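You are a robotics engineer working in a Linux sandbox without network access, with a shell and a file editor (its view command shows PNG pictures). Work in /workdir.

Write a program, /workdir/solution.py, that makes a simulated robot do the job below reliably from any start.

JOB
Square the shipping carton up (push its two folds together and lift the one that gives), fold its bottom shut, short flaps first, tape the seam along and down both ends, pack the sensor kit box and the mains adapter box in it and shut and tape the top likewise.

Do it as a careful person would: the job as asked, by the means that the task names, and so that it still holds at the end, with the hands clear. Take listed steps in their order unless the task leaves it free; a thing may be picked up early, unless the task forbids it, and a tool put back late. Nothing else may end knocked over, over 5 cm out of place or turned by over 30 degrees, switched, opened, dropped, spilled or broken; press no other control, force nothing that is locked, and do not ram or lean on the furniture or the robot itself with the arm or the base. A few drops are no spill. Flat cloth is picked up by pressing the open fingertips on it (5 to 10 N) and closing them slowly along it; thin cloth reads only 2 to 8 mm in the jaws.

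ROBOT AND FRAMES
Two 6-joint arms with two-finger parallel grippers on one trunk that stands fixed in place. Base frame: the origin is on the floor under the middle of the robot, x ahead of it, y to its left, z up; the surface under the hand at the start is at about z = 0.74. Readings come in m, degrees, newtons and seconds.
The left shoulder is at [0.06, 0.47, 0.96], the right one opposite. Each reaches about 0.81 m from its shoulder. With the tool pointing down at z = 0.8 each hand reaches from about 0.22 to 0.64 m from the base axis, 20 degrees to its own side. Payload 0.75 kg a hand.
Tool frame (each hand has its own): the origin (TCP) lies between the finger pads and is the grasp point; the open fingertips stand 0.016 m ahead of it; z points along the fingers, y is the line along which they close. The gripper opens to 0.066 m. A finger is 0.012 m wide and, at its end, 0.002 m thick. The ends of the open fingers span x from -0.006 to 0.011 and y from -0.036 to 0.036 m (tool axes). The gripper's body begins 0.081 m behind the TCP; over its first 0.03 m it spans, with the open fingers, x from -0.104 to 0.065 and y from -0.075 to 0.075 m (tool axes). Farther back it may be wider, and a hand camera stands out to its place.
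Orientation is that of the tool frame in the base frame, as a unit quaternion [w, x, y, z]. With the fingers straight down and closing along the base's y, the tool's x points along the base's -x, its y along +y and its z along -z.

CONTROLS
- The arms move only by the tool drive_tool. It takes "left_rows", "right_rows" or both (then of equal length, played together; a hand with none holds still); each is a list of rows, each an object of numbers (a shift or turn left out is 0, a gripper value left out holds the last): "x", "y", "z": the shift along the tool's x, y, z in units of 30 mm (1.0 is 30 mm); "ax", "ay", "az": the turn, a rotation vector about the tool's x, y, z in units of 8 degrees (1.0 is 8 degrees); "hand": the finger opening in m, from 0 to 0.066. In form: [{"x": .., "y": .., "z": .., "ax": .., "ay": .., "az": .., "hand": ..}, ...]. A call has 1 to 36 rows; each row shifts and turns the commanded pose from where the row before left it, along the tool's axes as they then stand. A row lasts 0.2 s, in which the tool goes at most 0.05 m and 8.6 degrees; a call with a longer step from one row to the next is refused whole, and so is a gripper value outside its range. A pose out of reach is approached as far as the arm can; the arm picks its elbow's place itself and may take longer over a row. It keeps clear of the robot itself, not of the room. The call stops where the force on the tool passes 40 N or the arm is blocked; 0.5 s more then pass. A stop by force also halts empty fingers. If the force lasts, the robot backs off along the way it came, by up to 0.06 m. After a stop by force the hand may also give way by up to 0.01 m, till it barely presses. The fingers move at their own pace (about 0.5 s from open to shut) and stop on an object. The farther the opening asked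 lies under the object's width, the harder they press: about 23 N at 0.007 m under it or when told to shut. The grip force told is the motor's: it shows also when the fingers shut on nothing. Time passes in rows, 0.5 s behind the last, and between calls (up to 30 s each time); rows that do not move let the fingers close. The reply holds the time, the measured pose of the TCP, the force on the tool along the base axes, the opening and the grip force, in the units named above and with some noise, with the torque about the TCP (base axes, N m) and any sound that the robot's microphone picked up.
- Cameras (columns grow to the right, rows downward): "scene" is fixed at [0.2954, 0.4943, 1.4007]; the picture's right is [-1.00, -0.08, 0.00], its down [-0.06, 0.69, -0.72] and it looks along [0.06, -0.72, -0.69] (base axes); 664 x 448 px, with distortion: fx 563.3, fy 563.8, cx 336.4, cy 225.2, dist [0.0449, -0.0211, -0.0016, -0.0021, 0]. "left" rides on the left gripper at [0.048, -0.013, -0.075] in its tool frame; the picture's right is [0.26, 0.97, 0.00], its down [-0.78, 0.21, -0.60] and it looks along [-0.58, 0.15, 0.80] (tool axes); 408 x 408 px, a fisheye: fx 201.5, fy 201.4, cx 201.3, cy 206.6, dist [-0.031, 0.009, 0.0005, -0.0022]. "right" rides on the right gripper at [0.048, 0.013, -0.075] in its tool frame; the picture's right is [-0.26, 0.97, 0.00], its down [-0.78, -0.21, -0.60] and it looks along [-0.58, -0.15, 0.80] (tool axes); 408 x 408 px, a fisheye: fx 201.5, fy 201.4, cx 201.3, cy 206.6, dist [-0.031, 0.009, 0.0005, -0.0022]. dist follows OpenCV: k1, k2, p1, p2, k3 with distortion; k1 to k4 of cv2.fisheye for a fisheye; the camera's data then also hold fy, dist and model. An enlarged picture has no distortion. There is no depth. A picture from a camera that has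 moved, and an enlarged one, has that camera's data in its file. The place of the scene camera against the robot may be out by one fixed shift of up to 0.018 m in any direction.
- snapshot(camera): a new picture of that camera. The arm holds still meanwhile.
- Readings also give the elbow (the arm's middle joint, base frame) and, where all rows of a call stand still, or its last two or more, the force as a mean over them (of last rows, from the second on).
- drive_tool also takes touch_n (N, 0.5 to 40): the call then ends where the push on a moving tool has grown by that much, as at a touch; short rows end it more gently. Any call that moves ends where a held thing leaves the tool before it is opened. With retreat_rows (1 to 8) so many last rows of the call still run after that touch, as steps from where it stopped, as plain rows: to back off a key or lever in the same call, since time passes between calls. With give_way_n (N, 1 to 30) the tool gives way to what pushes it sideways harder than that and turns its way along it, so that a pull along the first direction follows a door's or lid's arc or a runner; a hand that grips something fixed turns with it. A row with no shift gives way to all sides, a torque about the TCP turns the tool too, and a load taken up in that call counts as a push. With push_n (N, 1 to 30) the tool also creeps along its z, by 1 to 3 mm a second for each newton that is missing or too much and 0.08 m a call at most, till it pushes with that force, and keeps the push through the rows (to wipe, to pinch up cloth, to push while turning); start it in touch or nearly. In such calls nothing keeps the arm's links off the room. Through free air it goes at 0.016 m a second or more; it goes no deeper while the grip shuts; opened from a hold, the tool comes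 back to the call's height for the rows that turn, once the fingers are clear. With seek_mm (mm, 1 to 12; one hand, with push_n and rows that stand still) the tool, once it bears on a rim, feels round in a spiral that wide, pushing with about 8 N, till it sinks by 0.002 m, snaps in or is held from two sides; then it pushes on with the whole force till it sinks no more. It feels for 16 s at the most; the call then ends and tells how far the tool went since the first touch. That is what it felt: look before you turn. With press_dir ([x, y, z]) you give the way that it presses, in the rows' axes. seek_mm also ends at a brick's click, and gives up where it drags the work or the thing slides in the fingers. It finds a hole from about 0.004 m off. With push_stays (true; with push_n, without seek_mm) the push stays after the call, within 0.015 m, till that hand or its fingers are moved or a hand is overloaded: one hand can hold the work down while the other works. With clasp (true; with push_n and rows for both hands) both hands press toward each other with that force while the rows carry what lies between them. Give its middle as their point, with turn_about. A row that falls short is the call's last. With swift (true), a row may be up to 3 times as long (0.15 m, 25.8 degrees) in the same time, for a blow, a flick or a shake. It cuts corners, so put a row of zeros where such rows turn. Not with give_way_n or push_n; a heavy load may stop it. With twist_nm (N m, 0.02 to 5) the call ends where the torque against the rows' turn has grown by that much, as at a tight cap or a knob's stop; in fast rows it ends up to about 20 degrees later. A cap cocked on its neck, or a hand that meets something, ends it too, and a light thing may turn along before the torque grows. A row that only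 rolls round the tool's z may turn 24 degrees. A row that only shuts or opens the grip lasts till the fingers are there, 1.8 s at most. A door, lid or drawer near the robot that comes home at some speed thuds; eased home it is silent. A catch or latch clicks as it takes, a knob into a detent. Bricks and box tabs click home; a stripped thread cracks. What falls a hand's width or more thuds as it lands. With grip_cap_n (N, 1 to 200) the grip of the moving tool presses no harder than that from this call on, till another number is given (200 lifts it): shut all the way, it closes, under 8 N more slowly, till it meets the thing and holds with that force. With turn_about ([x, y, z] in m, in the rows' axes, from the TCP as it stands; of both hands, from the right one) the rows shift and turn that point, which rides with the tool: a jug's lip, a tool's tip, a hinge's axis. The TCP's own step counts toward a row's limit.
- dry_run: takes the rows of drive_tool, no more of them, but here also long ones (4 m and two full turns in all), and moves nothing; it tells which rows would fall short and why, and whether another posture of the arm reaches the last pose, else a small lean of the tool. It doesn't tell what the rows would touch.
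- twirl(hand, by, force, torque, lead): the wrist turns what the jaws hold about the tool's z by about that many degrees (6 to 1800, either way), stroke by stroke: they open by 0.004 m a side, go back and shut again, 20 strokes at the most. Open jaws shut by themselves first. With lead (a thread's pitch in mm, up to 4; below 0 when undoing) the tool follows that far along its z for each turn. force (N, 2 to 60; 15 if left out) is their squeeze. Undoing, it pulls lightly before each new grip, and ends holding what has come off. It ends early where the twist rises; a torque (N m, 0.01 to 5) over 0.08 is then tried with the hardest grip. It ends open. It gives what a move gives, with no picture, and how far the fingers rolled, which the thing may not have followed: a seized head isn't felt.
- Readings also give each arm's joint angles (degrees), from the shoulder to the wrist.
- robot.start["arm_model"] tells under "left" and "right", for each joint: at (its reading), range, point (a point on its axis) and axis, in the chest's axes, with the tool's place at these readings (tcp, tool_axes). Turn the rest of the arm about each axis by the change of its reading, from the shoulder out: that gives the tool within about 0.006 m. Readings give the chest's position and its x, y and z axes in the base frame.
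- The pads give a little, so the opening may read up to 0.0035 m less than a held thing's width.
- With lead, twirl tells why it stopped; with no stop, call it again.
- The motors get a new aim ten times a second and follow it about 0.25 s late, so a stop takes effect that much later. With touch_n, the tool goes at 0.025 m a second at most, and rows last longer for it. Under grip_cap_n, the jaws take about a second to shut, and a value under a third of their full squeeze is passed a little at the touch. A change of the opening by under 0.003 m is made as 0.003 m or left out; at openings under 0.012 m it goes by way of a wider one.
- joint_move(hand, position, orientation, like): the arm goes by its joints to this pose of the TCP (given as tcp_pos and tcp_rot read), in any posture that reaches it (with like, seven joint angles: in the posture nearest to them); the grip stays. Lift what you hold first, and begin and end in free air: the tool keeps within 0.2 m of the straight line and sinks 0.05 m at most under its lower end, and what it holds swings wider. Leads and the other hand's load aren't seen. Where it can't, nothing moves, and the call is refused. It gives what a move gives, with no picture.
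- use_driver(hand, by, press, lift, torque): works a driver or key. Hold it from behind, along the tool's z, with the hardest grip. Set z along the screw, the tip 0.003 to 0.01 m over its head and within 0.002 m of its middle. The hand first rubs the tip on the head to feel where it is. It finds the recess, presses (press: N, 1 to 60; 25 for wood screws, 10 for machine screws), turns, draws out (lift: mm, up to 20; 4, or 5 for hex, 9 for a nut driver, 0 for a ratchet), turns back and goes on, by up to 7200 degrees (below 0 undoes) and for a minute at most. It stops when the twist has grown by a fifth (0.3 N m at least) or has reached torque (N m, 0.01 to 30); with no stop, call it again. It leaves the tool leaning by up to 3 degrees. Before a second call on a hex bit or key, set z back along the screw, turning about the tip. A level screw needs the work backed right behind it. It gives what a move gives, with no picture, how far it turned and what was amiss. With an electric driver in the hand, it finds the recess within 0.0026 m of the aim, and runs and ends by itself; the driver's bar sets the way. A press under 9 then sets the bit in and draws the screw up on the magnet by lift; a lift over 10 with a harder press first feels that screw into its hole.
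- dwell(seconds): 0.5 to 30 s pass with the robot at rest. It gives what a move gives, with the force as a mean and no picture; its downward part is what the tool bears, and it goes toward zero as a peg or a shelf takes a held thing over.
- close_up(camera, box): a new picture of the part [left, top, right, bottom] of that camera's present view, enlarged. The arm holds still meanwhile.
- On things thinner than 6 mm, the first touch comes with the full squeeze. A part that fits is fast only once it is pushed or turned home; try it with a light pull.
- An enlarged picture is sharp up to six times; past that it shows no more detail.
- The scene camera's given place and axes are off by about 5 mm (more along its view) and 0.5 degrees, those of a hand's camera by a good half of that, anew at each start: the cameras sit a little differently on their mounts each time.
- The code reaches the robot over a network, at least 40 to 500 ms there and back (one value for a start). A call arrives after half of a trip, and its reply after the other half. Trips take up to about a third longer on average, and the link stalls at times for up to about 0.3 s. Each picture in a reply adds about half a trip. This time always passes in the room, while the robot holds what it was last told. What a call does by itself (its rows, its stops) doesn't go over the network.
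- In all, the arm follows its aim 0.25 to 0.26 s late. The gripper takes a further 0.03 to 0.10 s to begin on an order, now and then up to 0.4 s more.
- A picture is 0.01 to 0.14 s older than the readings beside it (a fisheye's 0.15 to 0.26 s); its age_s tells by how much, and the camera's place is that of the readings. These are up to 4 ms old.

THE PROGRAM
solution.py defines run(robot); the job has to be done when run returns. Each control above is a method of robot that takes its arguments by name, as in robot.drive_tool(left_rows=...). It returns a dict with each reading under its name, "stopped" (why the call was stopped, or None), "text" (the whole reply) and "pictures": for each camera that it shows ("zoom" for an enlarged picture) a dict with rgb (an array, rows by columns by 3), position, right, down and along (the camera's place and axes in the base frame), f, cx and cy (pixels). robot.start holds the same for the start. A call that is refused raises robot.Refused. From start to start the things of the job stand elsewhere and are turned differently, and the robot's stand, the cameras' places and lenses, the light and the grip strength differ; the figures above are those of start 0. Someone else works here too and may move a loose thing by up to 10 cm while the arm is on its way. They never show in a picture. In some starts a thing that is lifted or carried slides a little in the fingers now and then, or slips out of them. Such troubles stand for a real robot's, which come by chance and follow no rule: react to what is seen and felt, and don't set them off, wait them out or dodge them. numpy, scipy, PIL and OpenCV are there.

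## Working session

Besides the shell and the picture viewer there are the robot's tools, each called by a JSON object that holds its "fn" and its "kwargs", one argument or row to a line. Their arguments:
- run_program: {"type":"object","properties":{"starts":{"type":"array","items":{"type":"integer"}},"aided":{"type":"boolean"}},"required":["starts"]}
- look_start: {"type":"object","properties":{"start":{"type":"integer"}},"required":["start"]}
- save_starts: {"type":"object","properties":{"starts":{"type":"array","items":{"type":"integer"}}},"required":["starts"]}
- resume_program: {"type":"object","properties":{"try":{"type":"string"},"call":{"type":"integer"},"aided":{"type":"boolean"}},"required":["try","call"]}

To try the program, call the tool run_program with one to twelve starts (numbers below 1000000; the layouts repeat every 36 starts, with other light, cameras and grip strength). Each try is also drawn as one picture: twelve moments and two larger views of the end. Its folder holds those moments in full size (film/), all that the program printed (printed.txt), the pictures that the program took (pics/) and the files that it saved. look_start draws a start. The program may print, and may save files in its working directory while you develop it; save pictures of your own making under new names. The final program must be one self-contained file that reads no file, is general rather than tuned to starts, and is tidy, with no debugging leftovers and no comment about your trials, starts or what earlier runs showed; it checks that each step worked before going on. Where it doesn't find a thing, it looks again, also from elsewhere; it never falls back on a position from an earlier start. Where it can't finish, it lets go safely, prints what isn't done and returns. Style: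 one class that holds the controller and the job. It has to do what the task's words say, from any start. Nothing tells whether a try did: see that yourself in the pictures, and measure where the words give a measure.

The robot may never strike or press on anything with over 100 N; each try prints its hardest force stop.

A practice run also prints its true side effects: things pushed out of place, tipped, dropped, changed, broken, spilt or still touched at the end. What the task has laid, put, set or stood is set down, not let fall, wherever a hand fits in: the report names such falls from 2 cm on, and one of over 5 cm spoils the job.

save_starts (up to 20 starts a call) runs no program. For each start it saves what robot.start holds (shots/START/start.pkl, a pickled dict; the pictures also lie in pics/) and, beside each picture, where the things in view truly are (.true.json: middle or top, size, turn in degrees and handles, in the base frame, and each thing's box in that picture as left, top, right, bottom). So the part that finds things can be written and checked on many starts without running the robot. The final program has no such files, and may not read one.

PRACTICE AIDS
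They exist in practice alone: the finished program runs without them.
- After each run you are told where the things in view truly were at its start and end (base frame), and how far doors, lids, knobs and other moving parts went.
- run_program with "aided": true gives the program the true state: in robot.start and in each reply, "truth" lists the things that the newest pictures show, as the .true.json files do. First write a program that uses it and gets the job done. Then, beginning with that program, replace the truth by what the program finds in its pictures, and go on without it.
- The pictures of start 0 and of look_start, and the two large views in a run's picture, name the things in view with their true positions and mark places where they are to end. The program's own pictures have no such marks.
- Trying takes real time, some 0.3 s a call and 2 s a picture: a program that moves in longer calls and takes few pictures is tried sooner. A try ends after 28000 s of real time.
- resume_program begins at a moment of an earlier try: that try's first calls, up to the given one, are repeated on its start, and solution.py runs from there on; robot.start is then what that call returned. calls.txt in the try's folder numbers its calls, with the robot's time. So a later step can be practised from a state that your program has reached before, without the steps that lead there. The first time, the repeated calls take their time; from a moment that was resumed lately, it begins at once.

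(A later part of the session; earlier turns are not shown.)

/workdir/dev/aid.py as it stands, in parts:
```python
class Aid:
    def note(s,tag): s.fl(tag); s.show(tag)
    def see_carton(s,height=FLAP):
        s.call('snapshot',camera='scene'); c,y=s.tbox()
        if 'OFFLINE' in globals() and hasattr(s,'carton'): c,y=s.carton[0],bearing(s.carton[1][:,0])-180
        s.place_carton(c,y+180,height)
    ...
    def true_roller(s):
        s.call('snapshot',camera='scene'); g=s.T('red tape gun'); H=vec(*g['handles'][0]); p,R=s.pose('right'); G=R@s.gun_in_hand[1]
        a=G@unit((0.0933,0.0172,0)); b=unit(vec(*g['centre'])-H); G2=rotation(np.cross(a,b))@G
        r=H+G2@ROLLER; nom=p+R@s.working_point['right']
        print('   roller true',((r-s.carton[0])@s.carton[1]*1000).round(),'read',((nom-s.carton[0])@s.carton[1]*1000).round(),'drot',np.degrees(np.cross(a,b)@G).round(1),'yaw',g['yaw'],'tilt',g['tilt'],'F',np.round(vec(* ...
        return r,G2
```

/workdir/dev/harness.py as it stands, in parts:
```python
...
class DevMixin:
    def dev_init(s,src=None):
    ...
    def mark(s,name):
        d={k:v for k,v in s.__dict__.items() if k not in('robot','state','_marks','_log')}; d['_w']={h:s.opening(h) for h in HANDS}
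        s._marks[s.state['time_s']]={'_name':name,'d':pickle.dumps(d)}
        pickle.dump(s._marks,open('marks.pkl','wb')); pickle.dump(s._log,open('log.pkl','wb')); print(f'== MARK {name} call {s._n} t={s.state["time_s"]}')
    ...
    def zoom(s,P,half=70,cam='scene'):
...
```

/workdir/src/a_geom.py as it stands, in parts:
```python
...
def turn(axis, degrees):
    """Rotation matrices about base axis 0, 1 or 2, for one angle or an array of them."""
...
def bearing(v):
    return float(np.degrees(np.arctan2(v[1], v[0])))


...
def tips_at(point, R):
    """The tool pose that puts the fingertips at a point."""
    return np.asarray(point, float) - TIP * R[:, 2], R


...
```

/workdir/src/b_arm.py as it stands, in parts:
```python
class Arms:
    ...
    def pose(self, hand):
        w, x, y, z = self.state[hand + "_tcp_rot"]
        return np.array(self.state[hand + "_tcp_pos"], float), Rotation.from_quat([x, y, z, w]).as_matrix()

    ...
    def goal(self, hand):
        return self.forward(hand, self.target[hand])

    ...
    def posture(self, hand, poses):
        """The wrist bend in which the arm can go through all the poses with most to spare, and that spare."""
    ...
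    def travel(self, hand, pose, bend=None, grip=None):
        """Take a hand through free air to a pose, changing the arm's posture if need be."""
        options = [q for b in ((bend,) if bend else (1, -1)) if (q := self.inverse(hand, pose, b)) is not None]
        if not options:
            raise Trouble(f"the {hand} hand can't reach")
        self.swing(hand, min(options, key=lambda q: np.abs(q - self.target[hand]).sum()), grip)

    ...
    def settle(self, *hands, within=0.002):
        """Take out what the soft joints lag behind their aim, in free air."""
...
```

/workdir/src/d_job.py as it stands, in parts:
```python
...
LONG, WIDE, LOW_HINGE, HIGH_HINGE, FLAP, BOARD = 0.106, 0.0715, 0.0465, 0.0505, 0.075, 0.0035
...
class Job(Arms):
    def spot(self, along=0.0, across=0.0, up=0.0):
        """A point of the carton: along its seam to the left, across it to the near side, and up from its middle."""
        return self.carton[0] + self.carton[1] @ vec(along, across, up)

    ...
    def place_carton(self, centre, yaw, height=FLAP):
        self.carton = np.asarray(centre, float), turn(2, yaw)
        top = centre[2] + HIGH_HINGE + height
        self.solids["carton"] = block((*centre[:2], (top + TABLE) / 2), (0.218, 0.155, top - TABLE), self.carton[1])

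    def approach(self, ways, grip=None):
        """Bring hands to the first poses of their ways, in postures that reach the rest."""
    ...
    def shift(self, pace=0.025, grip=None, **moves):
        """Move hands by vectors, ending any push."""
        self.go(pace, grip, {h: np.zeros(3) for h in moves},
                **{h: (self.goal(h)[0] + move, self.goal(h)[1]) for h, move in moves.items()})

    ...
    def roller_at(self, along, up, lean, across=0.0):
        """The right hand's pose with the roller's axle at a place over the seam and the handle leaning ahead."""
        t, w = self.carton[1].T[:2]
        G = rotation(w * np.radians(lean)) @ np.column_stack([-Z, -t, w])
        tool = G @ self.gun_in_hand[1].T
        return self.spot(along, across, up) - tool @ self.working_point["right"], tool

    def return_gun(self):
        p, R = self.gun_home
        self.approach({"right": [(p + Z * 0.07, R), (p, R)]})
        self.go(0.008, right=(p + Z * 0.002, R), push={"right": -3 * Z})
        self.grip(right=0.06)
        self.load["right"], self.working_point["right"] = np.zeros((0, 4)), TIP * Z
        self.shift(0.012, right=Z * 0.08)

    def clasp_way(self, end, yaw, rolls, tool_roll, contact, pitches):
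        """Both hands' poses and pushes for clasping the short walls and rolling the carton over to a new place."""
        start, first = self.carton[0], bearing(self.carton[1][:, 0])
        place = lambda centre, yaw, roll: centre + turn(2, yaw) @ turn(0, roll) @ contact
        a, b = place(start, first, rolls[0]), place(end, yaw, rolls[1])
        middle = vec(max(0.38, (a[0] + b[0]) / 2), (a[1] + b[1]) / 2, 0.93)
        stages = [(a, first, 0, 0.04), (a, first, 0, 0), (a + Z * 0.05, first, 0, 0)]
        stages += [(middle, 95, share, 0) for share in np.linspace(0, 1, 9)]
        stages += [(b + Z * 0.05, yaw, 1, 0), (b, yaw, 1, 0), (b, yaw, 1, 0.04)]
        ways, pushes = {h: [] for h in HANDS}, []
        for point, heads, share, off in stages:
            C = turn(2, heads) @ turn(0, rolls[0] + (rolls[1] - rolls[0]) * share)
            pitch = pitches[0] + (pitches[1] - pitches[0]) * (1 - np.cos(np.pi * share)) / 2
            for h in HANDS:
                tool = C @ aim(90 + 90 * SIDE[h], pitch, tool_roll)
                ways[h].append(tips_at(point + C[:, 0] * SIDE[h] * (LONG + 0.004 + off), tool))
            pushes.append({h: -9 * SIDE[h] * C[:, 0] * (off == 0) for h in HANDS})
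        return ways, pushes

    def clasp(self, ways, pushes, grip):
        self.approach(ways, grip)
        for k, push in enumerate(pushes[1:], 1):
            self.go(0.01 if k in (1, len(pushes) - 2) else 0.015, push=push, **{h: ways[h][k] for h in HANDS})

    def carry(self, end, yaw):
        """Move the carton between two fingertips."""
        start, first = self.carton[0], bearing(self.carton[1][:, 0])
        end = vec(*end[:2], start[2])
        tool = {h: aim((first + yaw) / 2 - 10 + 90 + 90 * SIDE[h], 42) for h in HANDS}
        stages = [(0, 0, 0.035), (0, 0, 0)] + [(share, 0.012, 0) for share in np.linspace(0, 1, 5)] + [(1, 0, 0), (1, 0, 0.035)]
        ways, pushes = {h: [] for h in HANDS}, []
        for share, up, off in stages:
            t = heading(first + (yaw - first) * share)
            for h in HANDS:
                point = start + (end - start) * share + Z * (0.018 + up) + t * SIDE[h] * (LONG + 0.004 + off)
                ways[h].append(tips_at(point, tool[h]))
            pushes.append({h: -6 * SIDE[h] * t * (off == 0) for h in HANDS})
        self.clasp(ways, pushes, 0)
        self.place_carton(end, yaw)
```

View /workdir/tmp/m.png

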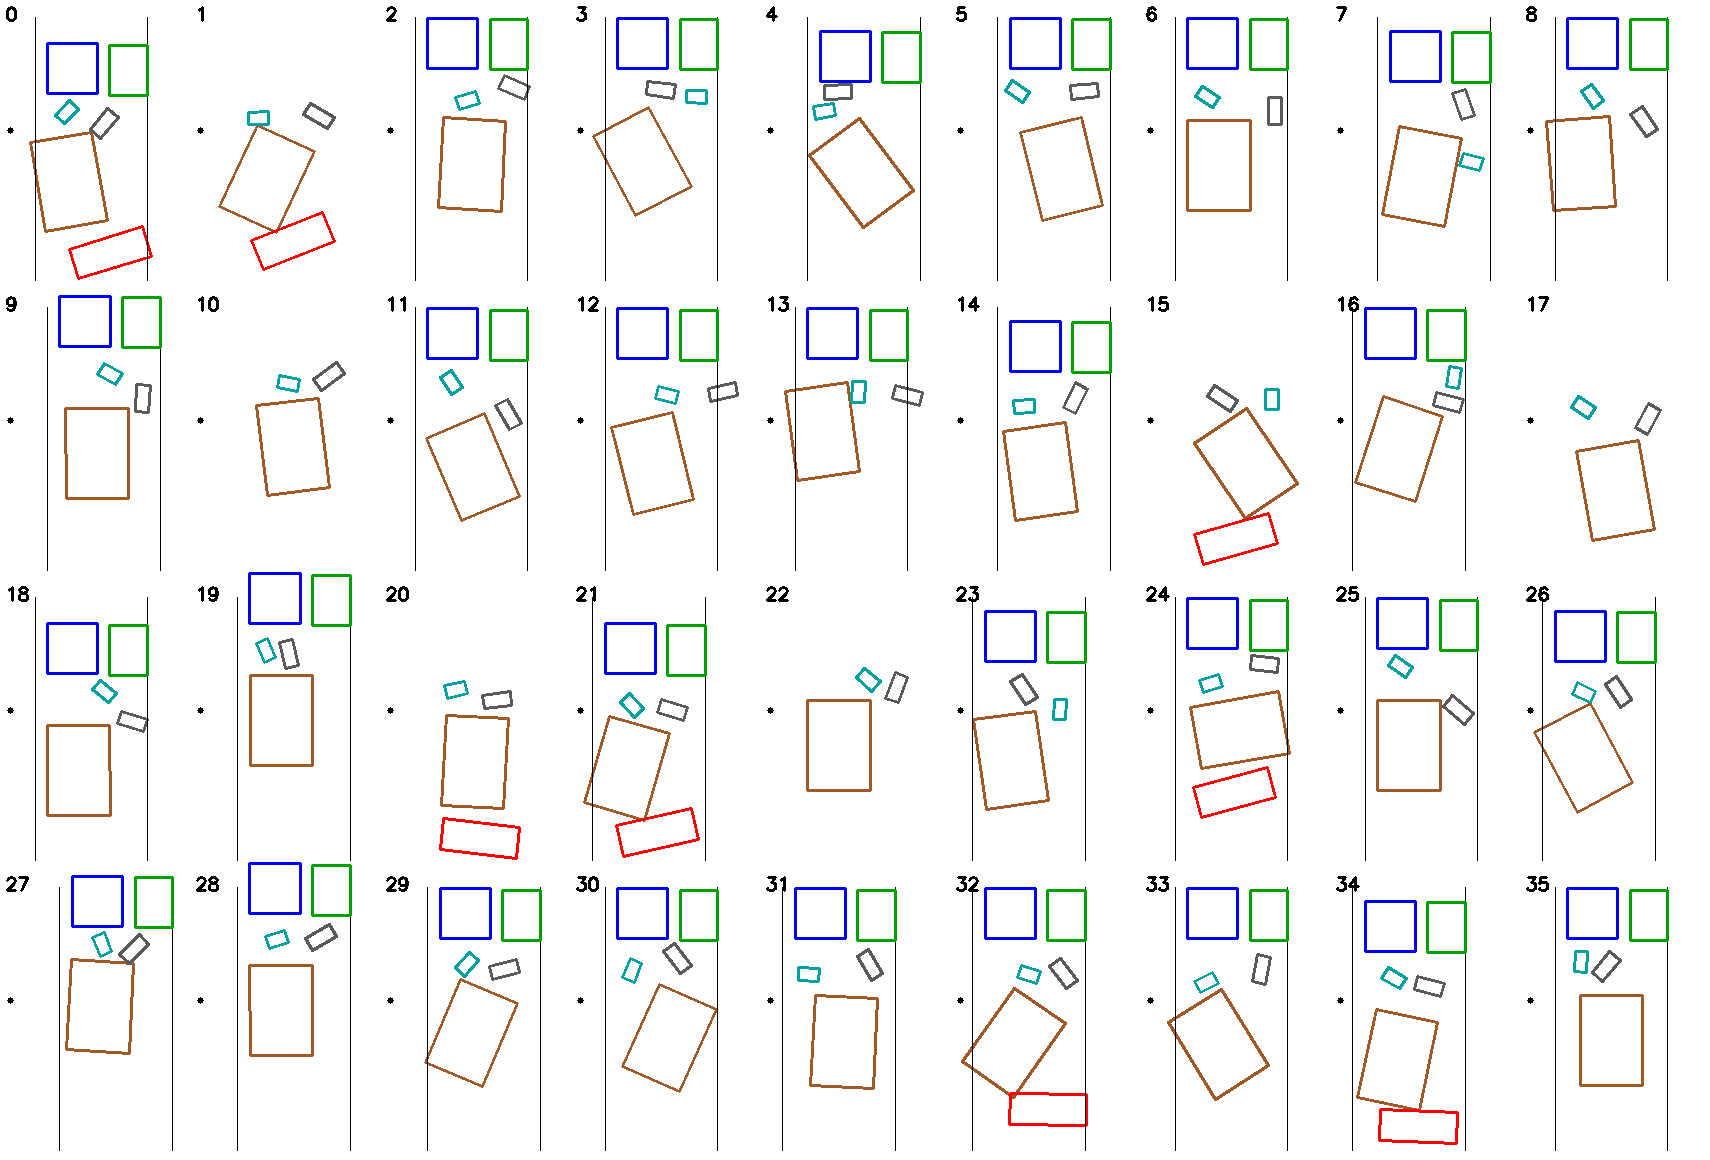

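```bash
cd /workdir; cat runs/040*/solution.py; echo ------; cat runs/037*/solution.py; echo -----; cat runs/041*/solution.py; echo ----; cat runs/043*/solution.py; echo ----; cat runs/044*/solution.py; cat runs/044*/printed.txt | cut -c1-200
```

```text
for f in ('src/a_geom','src/b_arm','src/d_job','dev/harness','dev/aid'): exec(open(f'/workdir/{f}.py').read())
class D(Aid,DevMixin,Job): pass
def run(robot):
    d=D(robot); d.dev_init('037'); d.see_carton(); t,w=d.carton[1].T[:2]
    n={'left':t,'right':-t}
    d.go(0.01,**{h:tips_at(d.spot(SIDE[h]*0.104,-0.035,0.0465-0.024),d.goal(h)[1]) for h in HANDS}); d.grip(left=0.004,right=0.004); d.note('pinch')
    c0,R0=d.carton; c1=vec(0.40,-0.13,c0[2]); dy=wrap(125-bearing(t))
    ways={h:[(c0+(c1-c0)*f+turn(2,dy*f)@(d.goal(h)[0]-c0),turn(2,dy*f)@d.goal(h)[1]) for f in np.linspace(0.1,1,10)] for h in HANDS}
    d.go(0.012,push={h:0*Z for h in HANDS},**ways); d.note('turned'); d.place_carton(c1,125)
    d.grip(left=0.066,right=0.066); d.see_carton(); t,w=d.carton[1].T[:2]
    d.go(**{h:[(d.goal(h)[0]+Z*0.07+t*SIDE[h]*0.02,d.goal(h)[1]),(d.goal(h)[0]+Z*0.13+t*SIDE[h]*0.08,d.goal(h)[1])] for h in HANDS}); d.fl(); d.mark('turned')
    d.see_carton(); d.find_gun()
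    d.fold_long_flaps(); d.fl(); d.mark('tent')
    d.see_carton(0.055); t,w=d.carton[1].T[:2]
    d.travel('left',tips_at(d.spot(0.1,-0.03,0.2),aim(bearing(-t),50)))
    d.take_gun(); d.true_roller(); d.mark('gun')
    RL=aim(bearing(-t),50)
    L=[tips_at(d.spot(0.01,0,u),RL) for u in (0.13,0.09,0.052)]
    d.approach({'left':L},grip=0.06); d.go(0.01,left=L[1]); d.go(0.008,left=L[2],push={'left':-14*Z}); d.note('held'); d.see_carton(0.005)
    W=[d.roller_at(-0.16,0.0,-20),d.roller_at(-0.12,0.065,-20),d.roller_at(0.12,0.065,35),d.roller_at(0.12,0,52)]
    d.approach({'right':W}); d.true_roller(); d.zoom(d.spot(-0.1,0,0.08),130); d.call('snapshot',camera='left'); d.mark('ready')
------
for f in ('src/a_geom','src/b_arm','dev/harness'): exec(open(f'/workdir/{f}.py').read())
class D(DevMixin,Arms): pass
def run(robot):
    d=D(robot); d.dev_init('031'); d.fl()
    def frame():
        c,yaw=d.tbox(); c[2]=0.9135; t=heading(yaw+180); return c,t,np.cross(Z,t)
    c,t,w=frame()
    def arc(n,half,phi,r,off):
        a=np.radians(phi); along=Z*np.cos(a)-n*np.sin(a); face=n*np.cos(a)+Z*np.sin(a)
        return c+n*half+along*r+face*off,-face
    def guard():
        if max(np.linalg.norm(d.state[h+'_force']) for h in HANDS)>28: raise Trouble('force')
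    d.solids['carton']=block((c[0],c[1],0.866),(0.215,0.155,0.252),turn(2,bearing(t)))
    n={'left':t,'right':-t}
    def tool(h,tau): return rotation(np.cross(Z,n[h])*np.radians(tau))@aim(bearing(-w),72)
    def inner(h,P,tau,width):
        R=tool(h,tau); y=R[:,1]*np.sign(R[:,1]@n[h]); return tips_at(P-w*0.035+y*(width/2+0.001),R)
    plan=((0,22),(25,20),(50,16),(75,12),(100,8),(122,8))
    W={h:[inner(h,arc(n[h],0.106,0,0.045,0.035)[0],22,0.066)]+[inner(h,arc(n[h],0.106,a,0.045,0.005)[0],tau,0.066) for a,tau in plan] for h in HANDS}
    for h in HANDS: W[h].append(tips_at(c+n[h]*0.104-w*0.035-Z*0.026,tool(h,8)))
    b={h:d.posture(h,W[h]) for h in HANDS}; print(b)
    S={'N':flap_block(c+Z*0.0035,w,0.0715,0.21,0),'M':flap_block(c+Z*0.0035,-w,0.0715,0.21,0)}
    for h in HANDS: print(h,[d.gaps(h,p,S,b[h][0],0.066) for p in W[h]])
    for h in HANDS: d.travel(h,W[h][0],b[h][0],grip=0.066)
    d.settle(*HANDS); d.show('in')
    for k,(a,tau) in enumerate(plan):
        d.go(0.01,**{h:W[h][k+1] for h in HANDS},push={h:5*arc(n[h],0,min(a,90),0,0)[1] for h in HANDS}); guard(); d.fl(a)
    d.show('down'); d.zoom(c,110); d.mark('down')
    P0={h:W[h][-2] for h in HANDS}
    for f,g in ((0.33,0.046),(0.66,0.027),(1,0.008)):
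        d.go(0.01,**{h:blend(P0[h],W[h][-1],f) for h in HANDS},grip={h:g for h in HANDS}); d.fl(g); guard()
    d.show('pinch'); d.zoom(c,110); d.mark('pinch')
    d.go(0.01,**{h:P0[h] for h in HANDS},grip={h:0.066 for h in HANDS},push={h:0*Z for h in HANDS}); d.fl('open')
    d.go(**{h:(P0[h][0]+Z*0.07+n[h]*0.03,P0[h][1]) for h in HANDS}); d.fl('up'); d.zoom(c,110); d.mark('short')
    c,t,w=frame(); c[2]=0.9165
    n={'left':w,'right':-w}; R={'left':aim(bearing(-t)+10,55),'right':aim(bearing(t)-25,55)}; sh={'left':t*0.01,'right':-t*0.01}
    ang=(0,20,40,60,80,92)
    W={h:[tips_at(arc(n[h],0.0715,0,0.058,0.035)[0]+sh[h],R[h])]+[tips_at(arc(n[h],0.0715,a,0.058,0.008)[0]+sh[h]*(1+a/90),R[h]) for a in ang] for h in HANDS}
    b={h:d.posture(h,W[h]) for h in HANDS}; print(b)
    for h in HANDS: d.travel(h,W[h][0],b[h][0],grip=0)
    d.settle(*HANDS)
    for k,a in enumerate(ang):
        d.go(0.01,**{h:W[h][k+1] for h in HANDS},push={h:5*arc(n[h],0,a,0,0)[1] for h in HANDS}); d.fl(a); guard()
    d.show('shut'); d.zoom(c,110); d.mark('shut')
    d.go(0.012,**{h:[W[h][-3],(W[h][-4][0]+n[h]*0.02+Z*0.04,R[h])] for h in HANDS},push={h:0*Z for h in HANDS}); d.fl('free'); d.zoom(c,110); d.mark('free')
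-----
for f in ('src/a_geom','src/b_arm','src/d_job','dev/harness','dev/aid'): exec(open(f'/workdir/{f}.py').read())
class D(Aid,DevMixin,Job): pass
def run(robot):
    d=D(robot); d.dev_init('040'); d.find_gun()
    d.see_carton(0.055); t,w=d.carton[1].T[:2]
    d.travel('left',tips_at(d.spot(0.1,-0.03,0.2),aim(bearing(-t),50)))
    d.take_gun(); d.true_roller(); d.show('gun','right'); d.zoom(d.pose('right')[0],90); d.mark('gun')
    RL=aim(bearing(-t),50)
    L=[tips_at(d.spot(0.01,0,u),RL) for u in (0.13,0.09,0.052)]
    d.approach({'left':L},grip=0.06); d.go(0.01,left=L[1]); d.go(0.008,left=L[2],push={'left':-12*Z}); d.note('held'); d.see_carton(0.005)
    W=[d.roller_at(-0.16,0.0,-20),d.roller_at(-0.12,0.065,-20),d.roller_at(0.12,0.065,35),d.roller_at(0.12,0,52)]
    d.approach({'right':W}); d.true_roller(); d.zoom(d.spot(-0.1,0,0.08),130); d.call('snapshot',camera='left'); d.mark('ready')
----
for f in ('src/a_geom','src/b_arm','src/d_job','dev/harness','dev/aid'): exec(open(f'/workdir/{f}.py').read())
class D(Aid,DevMixin,Job): pass
def run(robot):
    d=D(robot); d.dev_init('041'); t,w=d.carton[1].T[:2]
    def to(s,u,lean,f,pace=0.006):
        d.go(pace,right=d.roller_at(s+0.004,u-0.004,lean,0.004),push={'right':f[0]*t+f[1]*Z}); print(s,u,lean,f,end=''); d.true_roller()
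    to(-0.135,0.002,-20,(0,0)); to(-0.1205,0.002,-20,(2.5,0))
    to(-0.1205,0.05,-20,(2.5,3)); to(-0.1205,0.07,-20,(0.5,4)); d.zoom(d.spot(-0.11,0,0.05),50,'left')
    to(-0.10,0.072,-15,(3,1));  to(-0.095,0.0645,-10,(3,-5)); to(-0.07,0.0645,0,(3,-6)); d.fl(); d.zoom(d.spot(-0.09,0,0.05),50,'left')
    to(-0.04,0.0645,15,(3,-6)); d.fl(); d.zoom(d.spot(-0.09,0,0.03),70); d.zoom(d.spot(-0.05,0,0.05),70,'left'); d.mark('half')
    p,R=d.goal('left'); d.go(0.012,left=(p+Z*0.03,R),push={'left':0*Z}); d.fl('left up'); d.zoom(d.spot(-0.0,0,0.05),110); d.mark('leftup')
----
for f in ('src/a_geom','src/b_arm','src/d_job','dev/harness','dev/aid'): exec(open(f'/workdir/{f}.py').read())
class D(Aid,DevMixin,Job): pass
def run(robot):
    d=D(robot); d.dev_init('043'); t,w=d.carton[1].T[:2]
    def to(s,u,lean,f,pace=0.006):
        d.go(pace,right=d.roller_at(s+0.003,u-0.004,lean,0.002),push={'right':f[0]*t+f[1]*Z}); print(s,u,lean,f,end=''); d.true_roller()
    RL=aim(bearing(-t)-48,45)
    d.go(0.015,left=[tips_at(d.spot(0.07,-0.03,0.085),d.goal('left')[1]),tips_at(d.spot(0.055,-0.052,0.075),RL)],grip={'left':0}); d.settle('left')
    d.go(0.008,left=tips_at(d.spot(0.055,-0.052,0.052),RL),push={'left':-8*Z}); d.note('side')
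    to(0.03,0.0645,20,(0.5,-5)); to(0.07,0.0645,28,(0.5,-5)); to(0.10,0.0645,38,(0.5,-4)); to(0.115,0.06,45,(0,-2)); to(0.121,0.05,50,(-1,-1)); d.fl(); d.zoom(d.spot(0.08,0,0.05),80)
    to(0.1205,0.03,52,(-2.5,-1)); to(0.1205,0.0,52,(-2.5,-1)); d.fl(); d.mark('down')
    for l in (42,34,26,18,10):
        b=max(0,0.0287*np.cos(np.radians(90-l-119))-0.0125)
        to(0.1205+b,0.0,l,(-3,0)); 
    d.fl(); d.zoom(d.spot(0.1,0,0.03),80); d.mark('cut')
    to(0.15,-0.01,10,(0,0)); to(0.18,0.0,15,(0,0)); d.fl(); d.zoom(d.spot(0.1,0,0.03),100); d.mark('off')
restored leftup 291.7 292.7
[160] side wall 92 bot L103 R103 F91 B91 top L0 R0 F2 B1 c=[ 0.399 -0.118  0.866] yaw=-53 tilt=90
[160] side l tip=[ 0.408 -0.044  0.924] dp=[-1. -2.  6.] dR=[-1. -0.  0.] F=[ 1. -0. 16.] w=0.0 q=[ 44.  39.  67.  47.  55. -79.]
[160] side r tip=[ 0.407 -0.115  1.115] dp=[-13.  11.   1.] dR=[ 4.  3. -1.] F=[-0. -2.  2.] w=0.0217 q=[ 54.  -4.  97. -31.  43.  28.]
  !![161] heard: rip, rip, rip
0.03 0.0645 20 (0.5, -5)   roller true [35.  3. 65.] read [41.  7. 59.] drot [-0.1  0.7  1.1] yaw -53.0 tilt 90 F [-5.  5. -0.] w 0.0217
  !![163] heard: rip
0.07 0.0645 28 (0.5, -5)   roller true [76.  4. 65.] read [83.  8. 59.] drot [-0.2  0.9  1.5] yaw -53.0 tilt 90 F [-5.  4.  0.] w 0.0217
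  !![165] heard: rip
0.1 0.0645 38 (0.5, -4)   roller true [116.   8.  58.] read [117.   8.  55.] drot [-0.   0.1  1.7] yaw -53.0 tilt 89 F [-4.  5. -3.] w 0.0217
0.115 0.06 45 (0, -2)   roller true [124.   9.  49.] read [128.  11.  43.] drot [-0.1  0.4  1.4] yaw -54.0 tilt 89 F [-8.  6. -6.] w 0.0217
0.121 0.05 50 (-1, -1)   roller true [121.   6.  43.] read [124.   9.  37.] drot [-0.1  0.5  1.1] yaw -55.0 tilt 88 F [-8.  6. -6.] w 0.0217
[171]  wall 92 bot L103 R103 F91 B91 top L0 R0 F1 B1 c=[ 0.4   -0.118  0.866] yaw=-53 tilt=90
0.1205 0.03 52 (-2.5, -1)   roller true [121.   6.  23.] read [122.   6.  18.] drot [ 0.  -0.1  0.6] yaw -55.0 tilt 88 F [ 2. -1. -2.] w 0.0217
0.1205 0.0 52 (-2.5, -1)   roller true [121.   5.  -8.] read [122.   8. -12.] drot [-0.1  0.7  0.4] yaw -55.0 tilt 88 F [ 3.  1. -2.] w 0.0217
[177]  wall 92 bot L103 R103 F91 B91 top L0 R0 F1 B1 c=[ 0.4   -0.118  0.866] yaw=-53 tilt=90
== MARK down call 177 t=326.1
  !![178] heard: snap
0.1205 0.0 42 (-3, 0)   roller true [120.   7.  -9.] read [120.   9. -13.] drot [-0.1  0.6 -0.2] yaw -55.0 tilt 88 F [12. -6. -6.] w 0.0219
0.12102952734252499 0.0 34 (-3, 0)   roller true [125.   5.  -4.] read [123.   8.  -7.] drot [-0.1  0.6 -1. ] yaw -53.0 tilt 89 F [10. -4. -2.] w 0.0219
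0.12446164372327502 0.0 26 (-3, 0)   roller true [131.   4.   1.] read [129.   7.  -3.] drot [-0.1  0.8 -1. ] yaw -52.0 tilt 90 F [11. -6. -0.] w 0.0219
0.1275733529337937 0.0 18 (-3, 0)   roller true [134.   2.   8.] read [134.   6.   2.] drot [-0.2  0.8 -0.9] yaw -50.0 tilt 90 F [10. -4.  1.] w 0.0219
0.13030408909381505 0.0 10 (-3, 0)   roller true [139.   0.  13.] read [140.   5.   8.] drot [-0.2  1.2 -0.8] yaw -43.0 tilt 91 F [ 9. -4.  2.] w 0.0219
[188]  wall 92 bot L103 R103 F91 B91 top L0 R0 F0 B1 c=[ 0.401 -0.117  0.866] yaw=-53 tilt=90
== MARK cut call 189 t=340.1
0.15 -0.01 10 (0, 0)   roller true [168.   4.  -3.] read [165.   6.  -8.] drot [-0.1  0.7 -1.7] yaw -44.0 tilt 91 F [-2.  4. -3.] w 0.0219
0.18 0.0 15 (0, 0)   roller true [189.   3.   0.] read [188.   9.  -5.] drot [-0.3  1.5 -1.2] yaw -53.0 tilt 90 F [-6.  6. -7.] w 0.0219
[194]  wall 92 bot L103 R103 F91 B91 top L0 R0 F-0 B1 c=[ 0.401 -0.116  0.866] yaw=-53 tilt=90
== MARK off call 195 t=347.5
```

```bash
cd /workdir; cat runs/019*/solution.py; cat runs/019*/printed.txt | cut -c1-200 | head -50
```

```text
import sys; sys.path.insert(0,'/workdir/dev')
from lib import *
def run(robot):
    d=Dev(robot)
    x=0.445; yl=-0.058+0.105; yh=-0.058-0.105
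    RL=aim(-90,52,90)
    print(best_ik(d.ch['left'],*tip([x,yl,0.75],RL)))
    def arc(th,r=0.15,el=None,dz=-0.003):
        t=np.radians(th); el=el or np.interp(th,[0,60,110],[80,80,90])
        return tip([x,yh-r*np.cos(t),0.745+r*np.sin(t)+dz],aim(90,el))
    goto(d,'left',*tip([x-0.02,yl+0.015,0.83],RL),grip={'left':0.0})
    goto(d,'right',*tip([x,yh-0.175,0.83],aim(90,80)),grip={'right':0.03})
    d.snap('scene')
    d.move(left=tip([x-0.02,yl+0.015,0.76],RL),right=tip([x,yh-0.175,0.76],aim(90,80)))
    d.move(left=tip([x-0.02,yl+0.015,0.735],RL),right=tip([x,yh-0.175,0.735],aim(90,80)),step=0.005); d.show('down')
    d.move(right=tip([x,yh-0.175,0.75],aim(90,80)),step=0.005); d.show('up',['right'])
    d.move(right=tip([x,yh-0.14,0.747],aim(90,80)),step=0.005); d.show('touch')
    d.move(left=tip([x-0.02,yl-0.01,0.735],RL),right=arc(0,0.125,dz=0.002),step=0.005); d.show('push'); print(ang(d))
    d.snap('left')
    for th,r in ((8,0.125),(15,0.125),(22,0.125),(30,0.13),(45,0.14),(60,0.14)):
        d.move(right=[arc(th,r)],step=0.006); cur=th; d.show(f'th{th}'); print(ang(d))
    d.snap('scene'); d.snap('right')
    p,R=d.cmd['right']
    d.move(right=(p+[0,-0.10,0.02],R),step=0.01); d.show('off'); d.snap('scene'); print(ang(d))
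    d.call('dwell',seconds=10); print(ang(d))
[array([ 36.9952,  46.9096,  85.254 ,  55.721 ,  36.4823, 173.972 ]), array([  37.0052,   46.9051,   85.2696, -124.2734,  -36.464 ,   -6.0302])]
[5] down l tip=[0.4229 0.0605 0.7408] dp=[-2. -1.  6.] dR=[-0.  0. -0.] F=[-8.  7.  8.] w=0.0 q=[  37.   45.   93. -117.  -34.  -14.]
[5] down r tip=[ 0.4469 -0.333   0.742 ] dp=[2. 5. 7.] dR=[ 1. -0.  0.] F=[-3. -2.  9.] w=0.0296 q=[ 14.  31. 109.  17.  38. -90.]
[6] up r tip=[ 0.4433 -0.3337  0.7455] dp=[-2.  4. -5.] dR=[1. 1. 0.] F=[ 4.  1. -3.] w=0.03 q=[ 14.  31. 109.  17.  39. -89.]
[7] touch l tip=[0.4232 0.0601 0.741 ] dp=[-2. -2.  6.] dR=[-0.  0. -0.] F=[-6.  6.  7.] w=0.0 q=[  37.   45.   93. -117.  -34.  -14.]
[7] touch r tip=[ 0.4426 -0.3028  0.7488] dp=[-2. -0.  2.] dR=[1. 0. 0.] F=[-4. -4.  1.] w=0.03 q=[ 18.  31. 108.  16.  39. -84.]
[8] push l tip=[0.4405 0.0534 0.7403] dp=[15. 16.  5.] dR=[-0. -0.  2.] F=[-10.  19.  13.] w=0.0 q=[  37.   47.   88. -120.  -34.   -9.]
[8] push r tip=[ 0.4498 -0.3089  0.7477] dp=[  5. -21.   1.] dR=[-0.  0. -2.] F=[ -5. -14.   4.] w=0.03 q=[ 18.  32. 106.  15.  40. -82.]
bbf=0 lbf=0 fbf=0 rbf=-0 bw=178 lw=2 rw=2 ltf=0 btf=0 ftf=0 rtf=-0 
[10] th8 l tip=[0.4415 0.0526 0.7404] dp=[16. 16.  5.] dR=[-0. -0.  2.] F=[-6. 15. 11.] w=0.0 q=[  37.   47.   88. -120.  -34.   -9.]
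[10] th8 r tip=[ 0.4455 -0.3097  0.7483] dp=[  1. -23. -11.] dR=[-1.  2. -2.] F=[-0. -9. -4.] w=0.03 q=[ 18.  32. 106.  14.  41. -81.]
bbf=0 lbf=0 fbf=0 rbf=-0 bw=178 lw=2 rw=2 ltf=0 btf=0 ftf=0 rtf=-0 | c=[0.462, -0.053, 0.742] yaw=-92.0 tilt=0
[11] th15 l tip=[0.4416 0.0524 0.7404] dp=[16. 15.  5.] dR=[-0. -0.  2.] F=[-6. 15. 12.] w=0.0 q=[  37.   47.   88. -120.  -34.   -9.]
[11] th15 r tip=[ 0.4462 -0.3089  0.7635] dp=[  2. -25. -11.] dR=[-1.  2. -2.] F=[ -0. -10.  -3.] w=0.03 q=[ 18.  30. 106.  14.  44. -80.]
bbf=0 lbf=0 fbf=0 rbf=-0 bw=178 lw=2 rw=2 ltf=0 btf=0 ftf=0 rtf=-0 | c=[0.462, -0.053, 0.746] yaw=-92.0 tilt=2
[12] th22 l tip=[0.4418 0.0523 0.7403] dp=[16. 15.  5.] dR=[-0. -0.  2.] F=[-7. 16. 12.] w=0.0 q=[  37.   47.   88. -120.  -34.   -9.]
[12] th22 r tip=[ 0.4476 -0.3078  0.777 ] dp=[  3. -29. -12.] dR=[-1.  2. -2.] F=[  0. -12.  -3.] w=0.03 q=[ 18.  28. 105.  13.  46. -78.]
bbf=0 lbf=0 fbf=0 rbf=-0 bw=178 lw=2 rw=2 ltf=0 btf=0 ftf=0 rtf=-0 | c=[0.463, -0.052, 0.75] yaw=-91.0 tilt=5
[13] th30 l tip=[0.4419 0.0523 0.7403] dp=[17. 15.  5.] dR=[-0. -0.  2.] F=[-6. 15. 11.] w=0.0 q=[  37.   47.   88. -120.  -34.   -9.]
[13] th30 r tip=[ 0.4485 -0.3055  0.7959] dp=[  4. -30. -11.] dR=[-1.  2. -2.] F=[ -0. -13.  -2.] w=0.03 q=[ 18.  26. 104.  12.  48. -77.]
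bbf=0 lbf=0 fbf=0 rbf=-0 bw=178 lw=2 rw=2 ltf=0 btf=0 ftf=0 rtf=-0 | c=[0.463, -0.052, 0.756] yaw=-91.0 tilt=8
[14] th45 l tip=[0.442  0.0521 0.7403] dp=[17. 15.  5.] dR=[-0. -0.  2.] F=[-5. 13. 10.] w=0.0 q=[  37.   47.   88. -120.  -34.   -9.]
[14] th45 r tip=[ 0.4483 -0.2803  0.8326] dp=[  4. -18.  -8.] dR=[-1.  1. -2.] F=[ 0. -8.  0.] w=0.03 q=[ 22.  23. 101.  11.  54. -73.]
bbf=0 lbf=0 fbf=0 rbf=-0 bw=143 lw=37 rw=2 ltf=0 btf=0 ftf=0 rtf=-0 | c=[0.464, -0.053, 0.742] yaw=-91.0 tilt=0
[15] th60 l tip=[0.4421 0.052  0.7402] dp=[17. 15.  5.] dR=[-0. -0.  2.] F=[-5. 13. 10.] w=0.0 q=[  37.   47.   88. -120.  -34.   -9.]
[15] th60 r tip=[ 0.453  -0.2532  0.86  ] dp=[  8. -20.  -3.] dR=[-0.  0. -2.] F=[-1. -8.  3.] w=0.03 q=[ 25.  22.  96.  10.  58. -69.]
bbf=0 lbf=0 fbf=0 rbf=-0 bw=128 lw=52 rw=2 ltf=0 btf=0 ftf=0 rtf=-0 | c=[0.465, -0.053, 0.742] yaw=-91.0 tilt=0
[18] off l tip=[0.4419 0.0496 0.7403] dp=[16. 13.  5.] dR=[-0. -1.  2.] F=[-3. 10.  7.] w=0.0 q=[  37.   47.   88. -120.  -33.   -9.]
[18] off r tip=[ 0.4444 -0.3289  0.8792] dp=[-0.  4. -4.] dR=[0. 1. 0.] F=[ 6.  2. -1.] w=0.03 q=[ 15.  15. 103.  12.  60. -81.]
bbf=0 lbf=0 fbf=0 rbf=-0 bw=165 lw=15 rw=15 ltf=0 btf=0 ftf=0 rtf=-0 | c=[0.463, -0.057, 0.742] yaw=-92.0 tilt=0
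bbf=0 lbf=0 fbf=0 rbf=-0 bw=165 lw=15 rw=15 ltf=0 btf=0 ftf=0 rtf=-0 | c=[0.462, -0.059, 0.742] yaw=-92.0 tilt=0
```

```bash
cd /workdir; python3 - <<'EOF'
s=open('src/d_job.py').read()
i=s.index('    def clasp_way')
s=s[:i]+'''    def clasp_way(self, end, yaw, rolls, tool_roll, contact, pitches):
        """Both hands' poses and pushes for clasping the short walls and rolling the carton over to a new place."""
        start, first = self.carton[0], bearing(self.carton[1][:, 0])
        place = lambda centre, yaw, roll: centre + turn(2, yaw) @ turn(0, roll) @ contact
        a, b = place(start, first, rolls[0]), place(end, yaw, rolls[1])
        middle = vec(*(a + b)[:2] / 2, 0.915)
        stages = [(a, first, 0, 0.035), (a, first, 0, 0), (a + Z * 0.04, first, 0, 0)]
        stages += [(middle, (first + yaw) / 2, share, 0) for share in np.linspace(0, 1, 9)]
        stages += [(b + Z * 0.04, yaw, 1, 0), (b, yaw, 1, 0), (b, yaw, 1, 0.035)]
        ways, pushes = {h: [] for h in HANDS}, []
        for point, heads, share, off in stages:
            C = turn(2, heads) @ turn(0, rolls[0] + (rolls[1] - rolls[0]) * share)
            pitch = pitches[0] + (pitches[1] - pitches[0]) * (1 - np.cos(np.pi * share)) / 2
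            for h in HANDS:
                tool = C @ aim(90 + 90 * SIDE[h], pitch, tool_roll)
                ways[h].append(tips_at(point + C[:, 0] * SIDE[h] * (LONG + 0.002 + off), tool))
            pushes.append({h: -8 * SIDE[h] * C[:, 0] * (off == 0) for h in HANDS})
        return ways, pushes

    def clasp(self, ways, pushes, grip):
        self.approach(ways, grip)
        for k, push in enumerate(pushes[1:], 1):
            self.go(0.01 if k in (1, len(pushes) - 2) else 0.015, push=push, **{h: ways[h][k] for h in HANDS})

    def carry(self, end, yaw):
        """Move the carton between two fingertips."""
        start, first = self.carton[0], bearing(self.carton[1][:, 0])
        end = vec(*end[:2], start[2])
        stages = [(0, 0, 0.035), (0, 0, 0)] + [(share, 0.018, 0) for share in np.linspace(0, 1, 4)]
        stages += [(1, 0, 0), (1, 0, 0.035)]
        frames = [(start + (end - start) * share + Z * (0.015 + up), turn(2, first + (yaw - first) * share), off)
                  for share, up, off in stages]
        ways = {}
        for h in HANDS:
            options = [[tips_at(p + C[:, 0] * SIDE[h] * (LONG + 0.002 + off), C @ aim(90 + 90 * SIDE[h], pitch, roll))
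                        for p, C, off in frames] for pitch in (15, 25, 35, 45) for roll in (90, -90)]
            ways[h] = max(options, key=lambda way: self.posture(h, way)[1])
        self.clasp(ways, [{h: -6 * SIDE[h] * C[:, 0] * (off == 0) for h in HANDS} for p, C, off in frames], 0)
        self.place_carton(end, yaw)
'''
open('src/d_job.py','w').write(s)
EOF
cat > solution.py <<'EOF'
for f in ('src/a_geom','src/b_arm','src/d_job','dev/harness','dev/aid'): exec(open(f'/workdir/{f}.py').read())
class D(Aid,DevMixin,Job): pass
def run(robot):
    d=D(robot); d.dev_init('043'); t,w=d.carton[1].T[:2]
    def to(s,u,lean,f,pace=0.006):
        d.go(pace,right=d.roller_at(s+0.003,u-0.004,lean,0.002),push={'right':f[0]*t+f[1]*Z}); print(s,u,lean,f,end=''); d.true_roller()
    RL=aim(bearing(-t)-48,45,-90)
    W=[tips_at(d.spot(0.055,-0.052,u),RL) for u in (0.085,0.052)]
    d.go(0.015,left=[tips_at(d.spot(0.07,-0.03,0.1),d.goal('left')[1]),W[0]],grip={'left':0}); d.settle('left')
    d.go(0.008,left=W[1],push={'left':-10*Z}); d.note('side')
    to(0.07,0.0645,28,(0.5,-5)); to(0.10,0.0645,40,(0,-4)); to(0.113,0.061,50,(-2,-3)); to(0.119,0.05,56,(-5,-1))
    to(0.1205,0.03,58,(-6,0)); to(0.1205,0.0,58,(-6,0)); d.fl(); d.mark('down')
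    for l in (50,42,36):
        to(0.1205,0.0,l,(-5,0)); 
    to(0.15,-0.01,36,(0,0)); to(0.18,0.04,36,(0,0)); d.fl(); d.mark('off')
    d.shift(0.015,left=Z*0.05-w*0.02); d.travel('left',tips_at(d.spot(0.2,-0.1,0.12),aim(bearing(-t)-20,35)))
    d.shift(right=Z*0.1); d.return_gun(); d.mark('taped')
    d.see_carton(0.005); d.travel('left',tips_at(d.spot(0.2,0,0.05),aim(bearing(-t),30)),grip=0.066); d.zoom(d.spot(0.1,0,0.02),90,'left')
    d.carry((0.39,0.0),90); d.note('carried'); d.see_carton(0.005); d.mark('carried')
    d.shift(left=Z*0.03+Y*0.03,right=Z*0.03-Y*0.03)
    W,P=max((d.clasp_way(vec(0.39,0.0,0.7925),90,(0,r),180,vec(0,0,-0.018),(8,-8)) for r in (180,-180)),key=lambda o:min(d.posture(h,o[0][h])[1] for h in HANDS))
    d.approach(W,0.05)
    for k in range(1,len(P)):
        d.go(0.012,push=P[k],**{h:W[h][k] for h in HANDS})
        if k in (1,3,7,11,13): d.note(k)
    d.place_carton(vec(0.39,0.0,0.7925),90); d.fl(); d.mark('flipped'); d.zoom(d.spot(),110)
    p,R=d.pose('left')
    for z in (0.86,0.85,0.84,0.83):
      pass
EOF
python3 dev/offline.py 043 leftup 2>&1| grep -v roller | tail -12 | cut -c1-200
```

```text
[173]  wall 92 bot L103 R103 F91 B91 top L0 R0 F1 B1 c=[ 0.4   -0.118  0.866] yaw=-53 tilt=90
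== MARK down call 173 t=316.09999999999985
[184]  wall 92 bot L103 R103 F91 B91 top L0 R0 F1 B1 c=[ 0.4   -0.118  0.866] yaw=-53 tilt=90
== MARK off call 184 t=324.59999999999985
Traceback (most recent call last):
  File "/workdir/dev/offline.py", line 37, in <module>
    G['run'](Fake())
    ~~~~~~~~^^^^^^^^
  File "<string>", line 17, in run
  File "<string>", line 39, in shift
  File "<string>", line 226, in go
sol.Trouble: a move lies out of reach
```

```bash
cd /workdir; sed -i 's/d.shift(right=Z\*0.1); d.return_gun/d.return_gun/' solution.py; python3 dev/offline.py 043 leftup 2>&1| grep -v roller | tail -22 | cut -c1-200
```

```text
== MARK taped call 194 t=344.59999999999974
[212] carried wall 92 bot L103 R103 F91 B91 top L0 R0 F1 B1 c=[ 0.4   -0.118  0.866] yaw=-53 tilt=90
[212] carried l tip=[0.389 0.144 0.883] dp=[-1.  1.  2.] dR=[-0. -0. -0.] F=[0 0 0] w=0.0 q=[ 20.  28. 121. -81. -67. -58.]
[212] carried r tip=[ 0.39  -0.144  0.882] dp=[-0. -1.  1.] dR=[ 0. -0.  0.] F=[0 0 0] w=0.0 q=[ 28.  17. 114.  63.  45. -18.]
== MARK carried call 213 t=367.1999999999997
[223] 1 wall 92 bot L103 R103 F91 B91 top L0 R0 F1 B1 c=[ 0.4   -0.118  0.866] yaw=-53 tilt=90
[223] 1 l tip=[0.371 0.087 0.846] dp=[-18. -21.  -2.] dR=[-0.  0. -3.] F=[0 0 0] w=0.05 q=[  28.   41.  115.  -71.  -73. -156.]
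[223] 1 r tip=[ 0.369 -0.086  0.846] dp=[-20.  22.  -2.] dR=[0. 1. 3.] F=[0 0 0] w=0.05 q=[  28.   41.  115.  -71.  -73. -156.]
[226] 3 wall 92 bot L103 R103 F91 B91 top L0 R0 F1 B1 c=[ 0.4   -0.118  0.866] yaw=-53 tilt=90
[226] 3 l tip=[0.368 0.088 0.918] dp=[-21. -20.   3.] dR=[-0.  0. -3.] F=[0 0 0] w=0.05 q=[  28.   28.  118.  -74.  -70. -147.]
[226] 3 r tip=[ 0.366 -0.088  0.917] dp=[-23.  20.   2.] dR=[0. 0. 4.] F=[0 0 0] w=0.05 q=[  28.   28.  118.  -74.  -70. -147.]
[231] 7 wall 92 bot L103 R103 F91 B91 top L0 R0 F1 B1 c=[ 0.4   -0.118  0.866] yaw=-53 tilt=90
[231] 7 l tip=[0.368 0.088 0.916] dp=[-21. -20.   1.] dR=[-0.  0. -3.] F=[0 0 0] w=0.05 q=[ 27.  33. 117. -69. -79. -62.]
[231] 7 r tip=[ 0.366 -0.088  0.915] dp=[-23.  20.   0.] dR=[-0.  1.  4.] F=[0 0 0] w=0.05 q=[ 28.  33. 118. -69. -79. -62.]
[236] 11 wall 92 bot L103 R103 F91 B91 top L0 R0 F1 B1 c=[ 0.4   -0.118  0.866] yaw=-53 tilt=90
[236] 11 l tip=[0.372 0.089 0.914] dp=[-17. -19.  -1.] dR=[-0.  0. -3.] F=[0 0 0] w=0.05 q=[ 27.  29. 117. -74. -70.  33.]
[236] 11 r tip=[ 0.371 -0.088  0.914] dp=[-18.  20.  -1.] dR=[0. 1. 3.] F=[0 0 0] w=0.05 q=[ 27.  29. 117. -74. -70.  33.]
[239] 13 wall 92 bot L103 R103 F91 B91 top L0 R0 F1 B1 c=[ 0.4   -0.118  0.866] yaw=-53 tilt=90
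[239] 13 l tip=[0.373 0.089 0.81 ] dp=[-17. -19.  -1.] dR=[-1. -0. -3.] F=[0 0 0] w=0.05 q=[ 27.  47. 112. -70. -75.  19.]
[239] 13 r tip=[ 0.371 -0.089  0.81 ] dp=[-18.  19.  -1.] dR=[ 1. -0.  3.] F=[0 0 0] w=0.05 q=[ 27.  47. 112. -70. -75.  19.]
[241]  wall 92 bot L103 R103 F91 B91 top L0 R0 F1 B1 c=[ 0.4   -0.118  0.866] yaw=-53 tilt=90
== MARK flipped call 241 t=403.3999999999997
```

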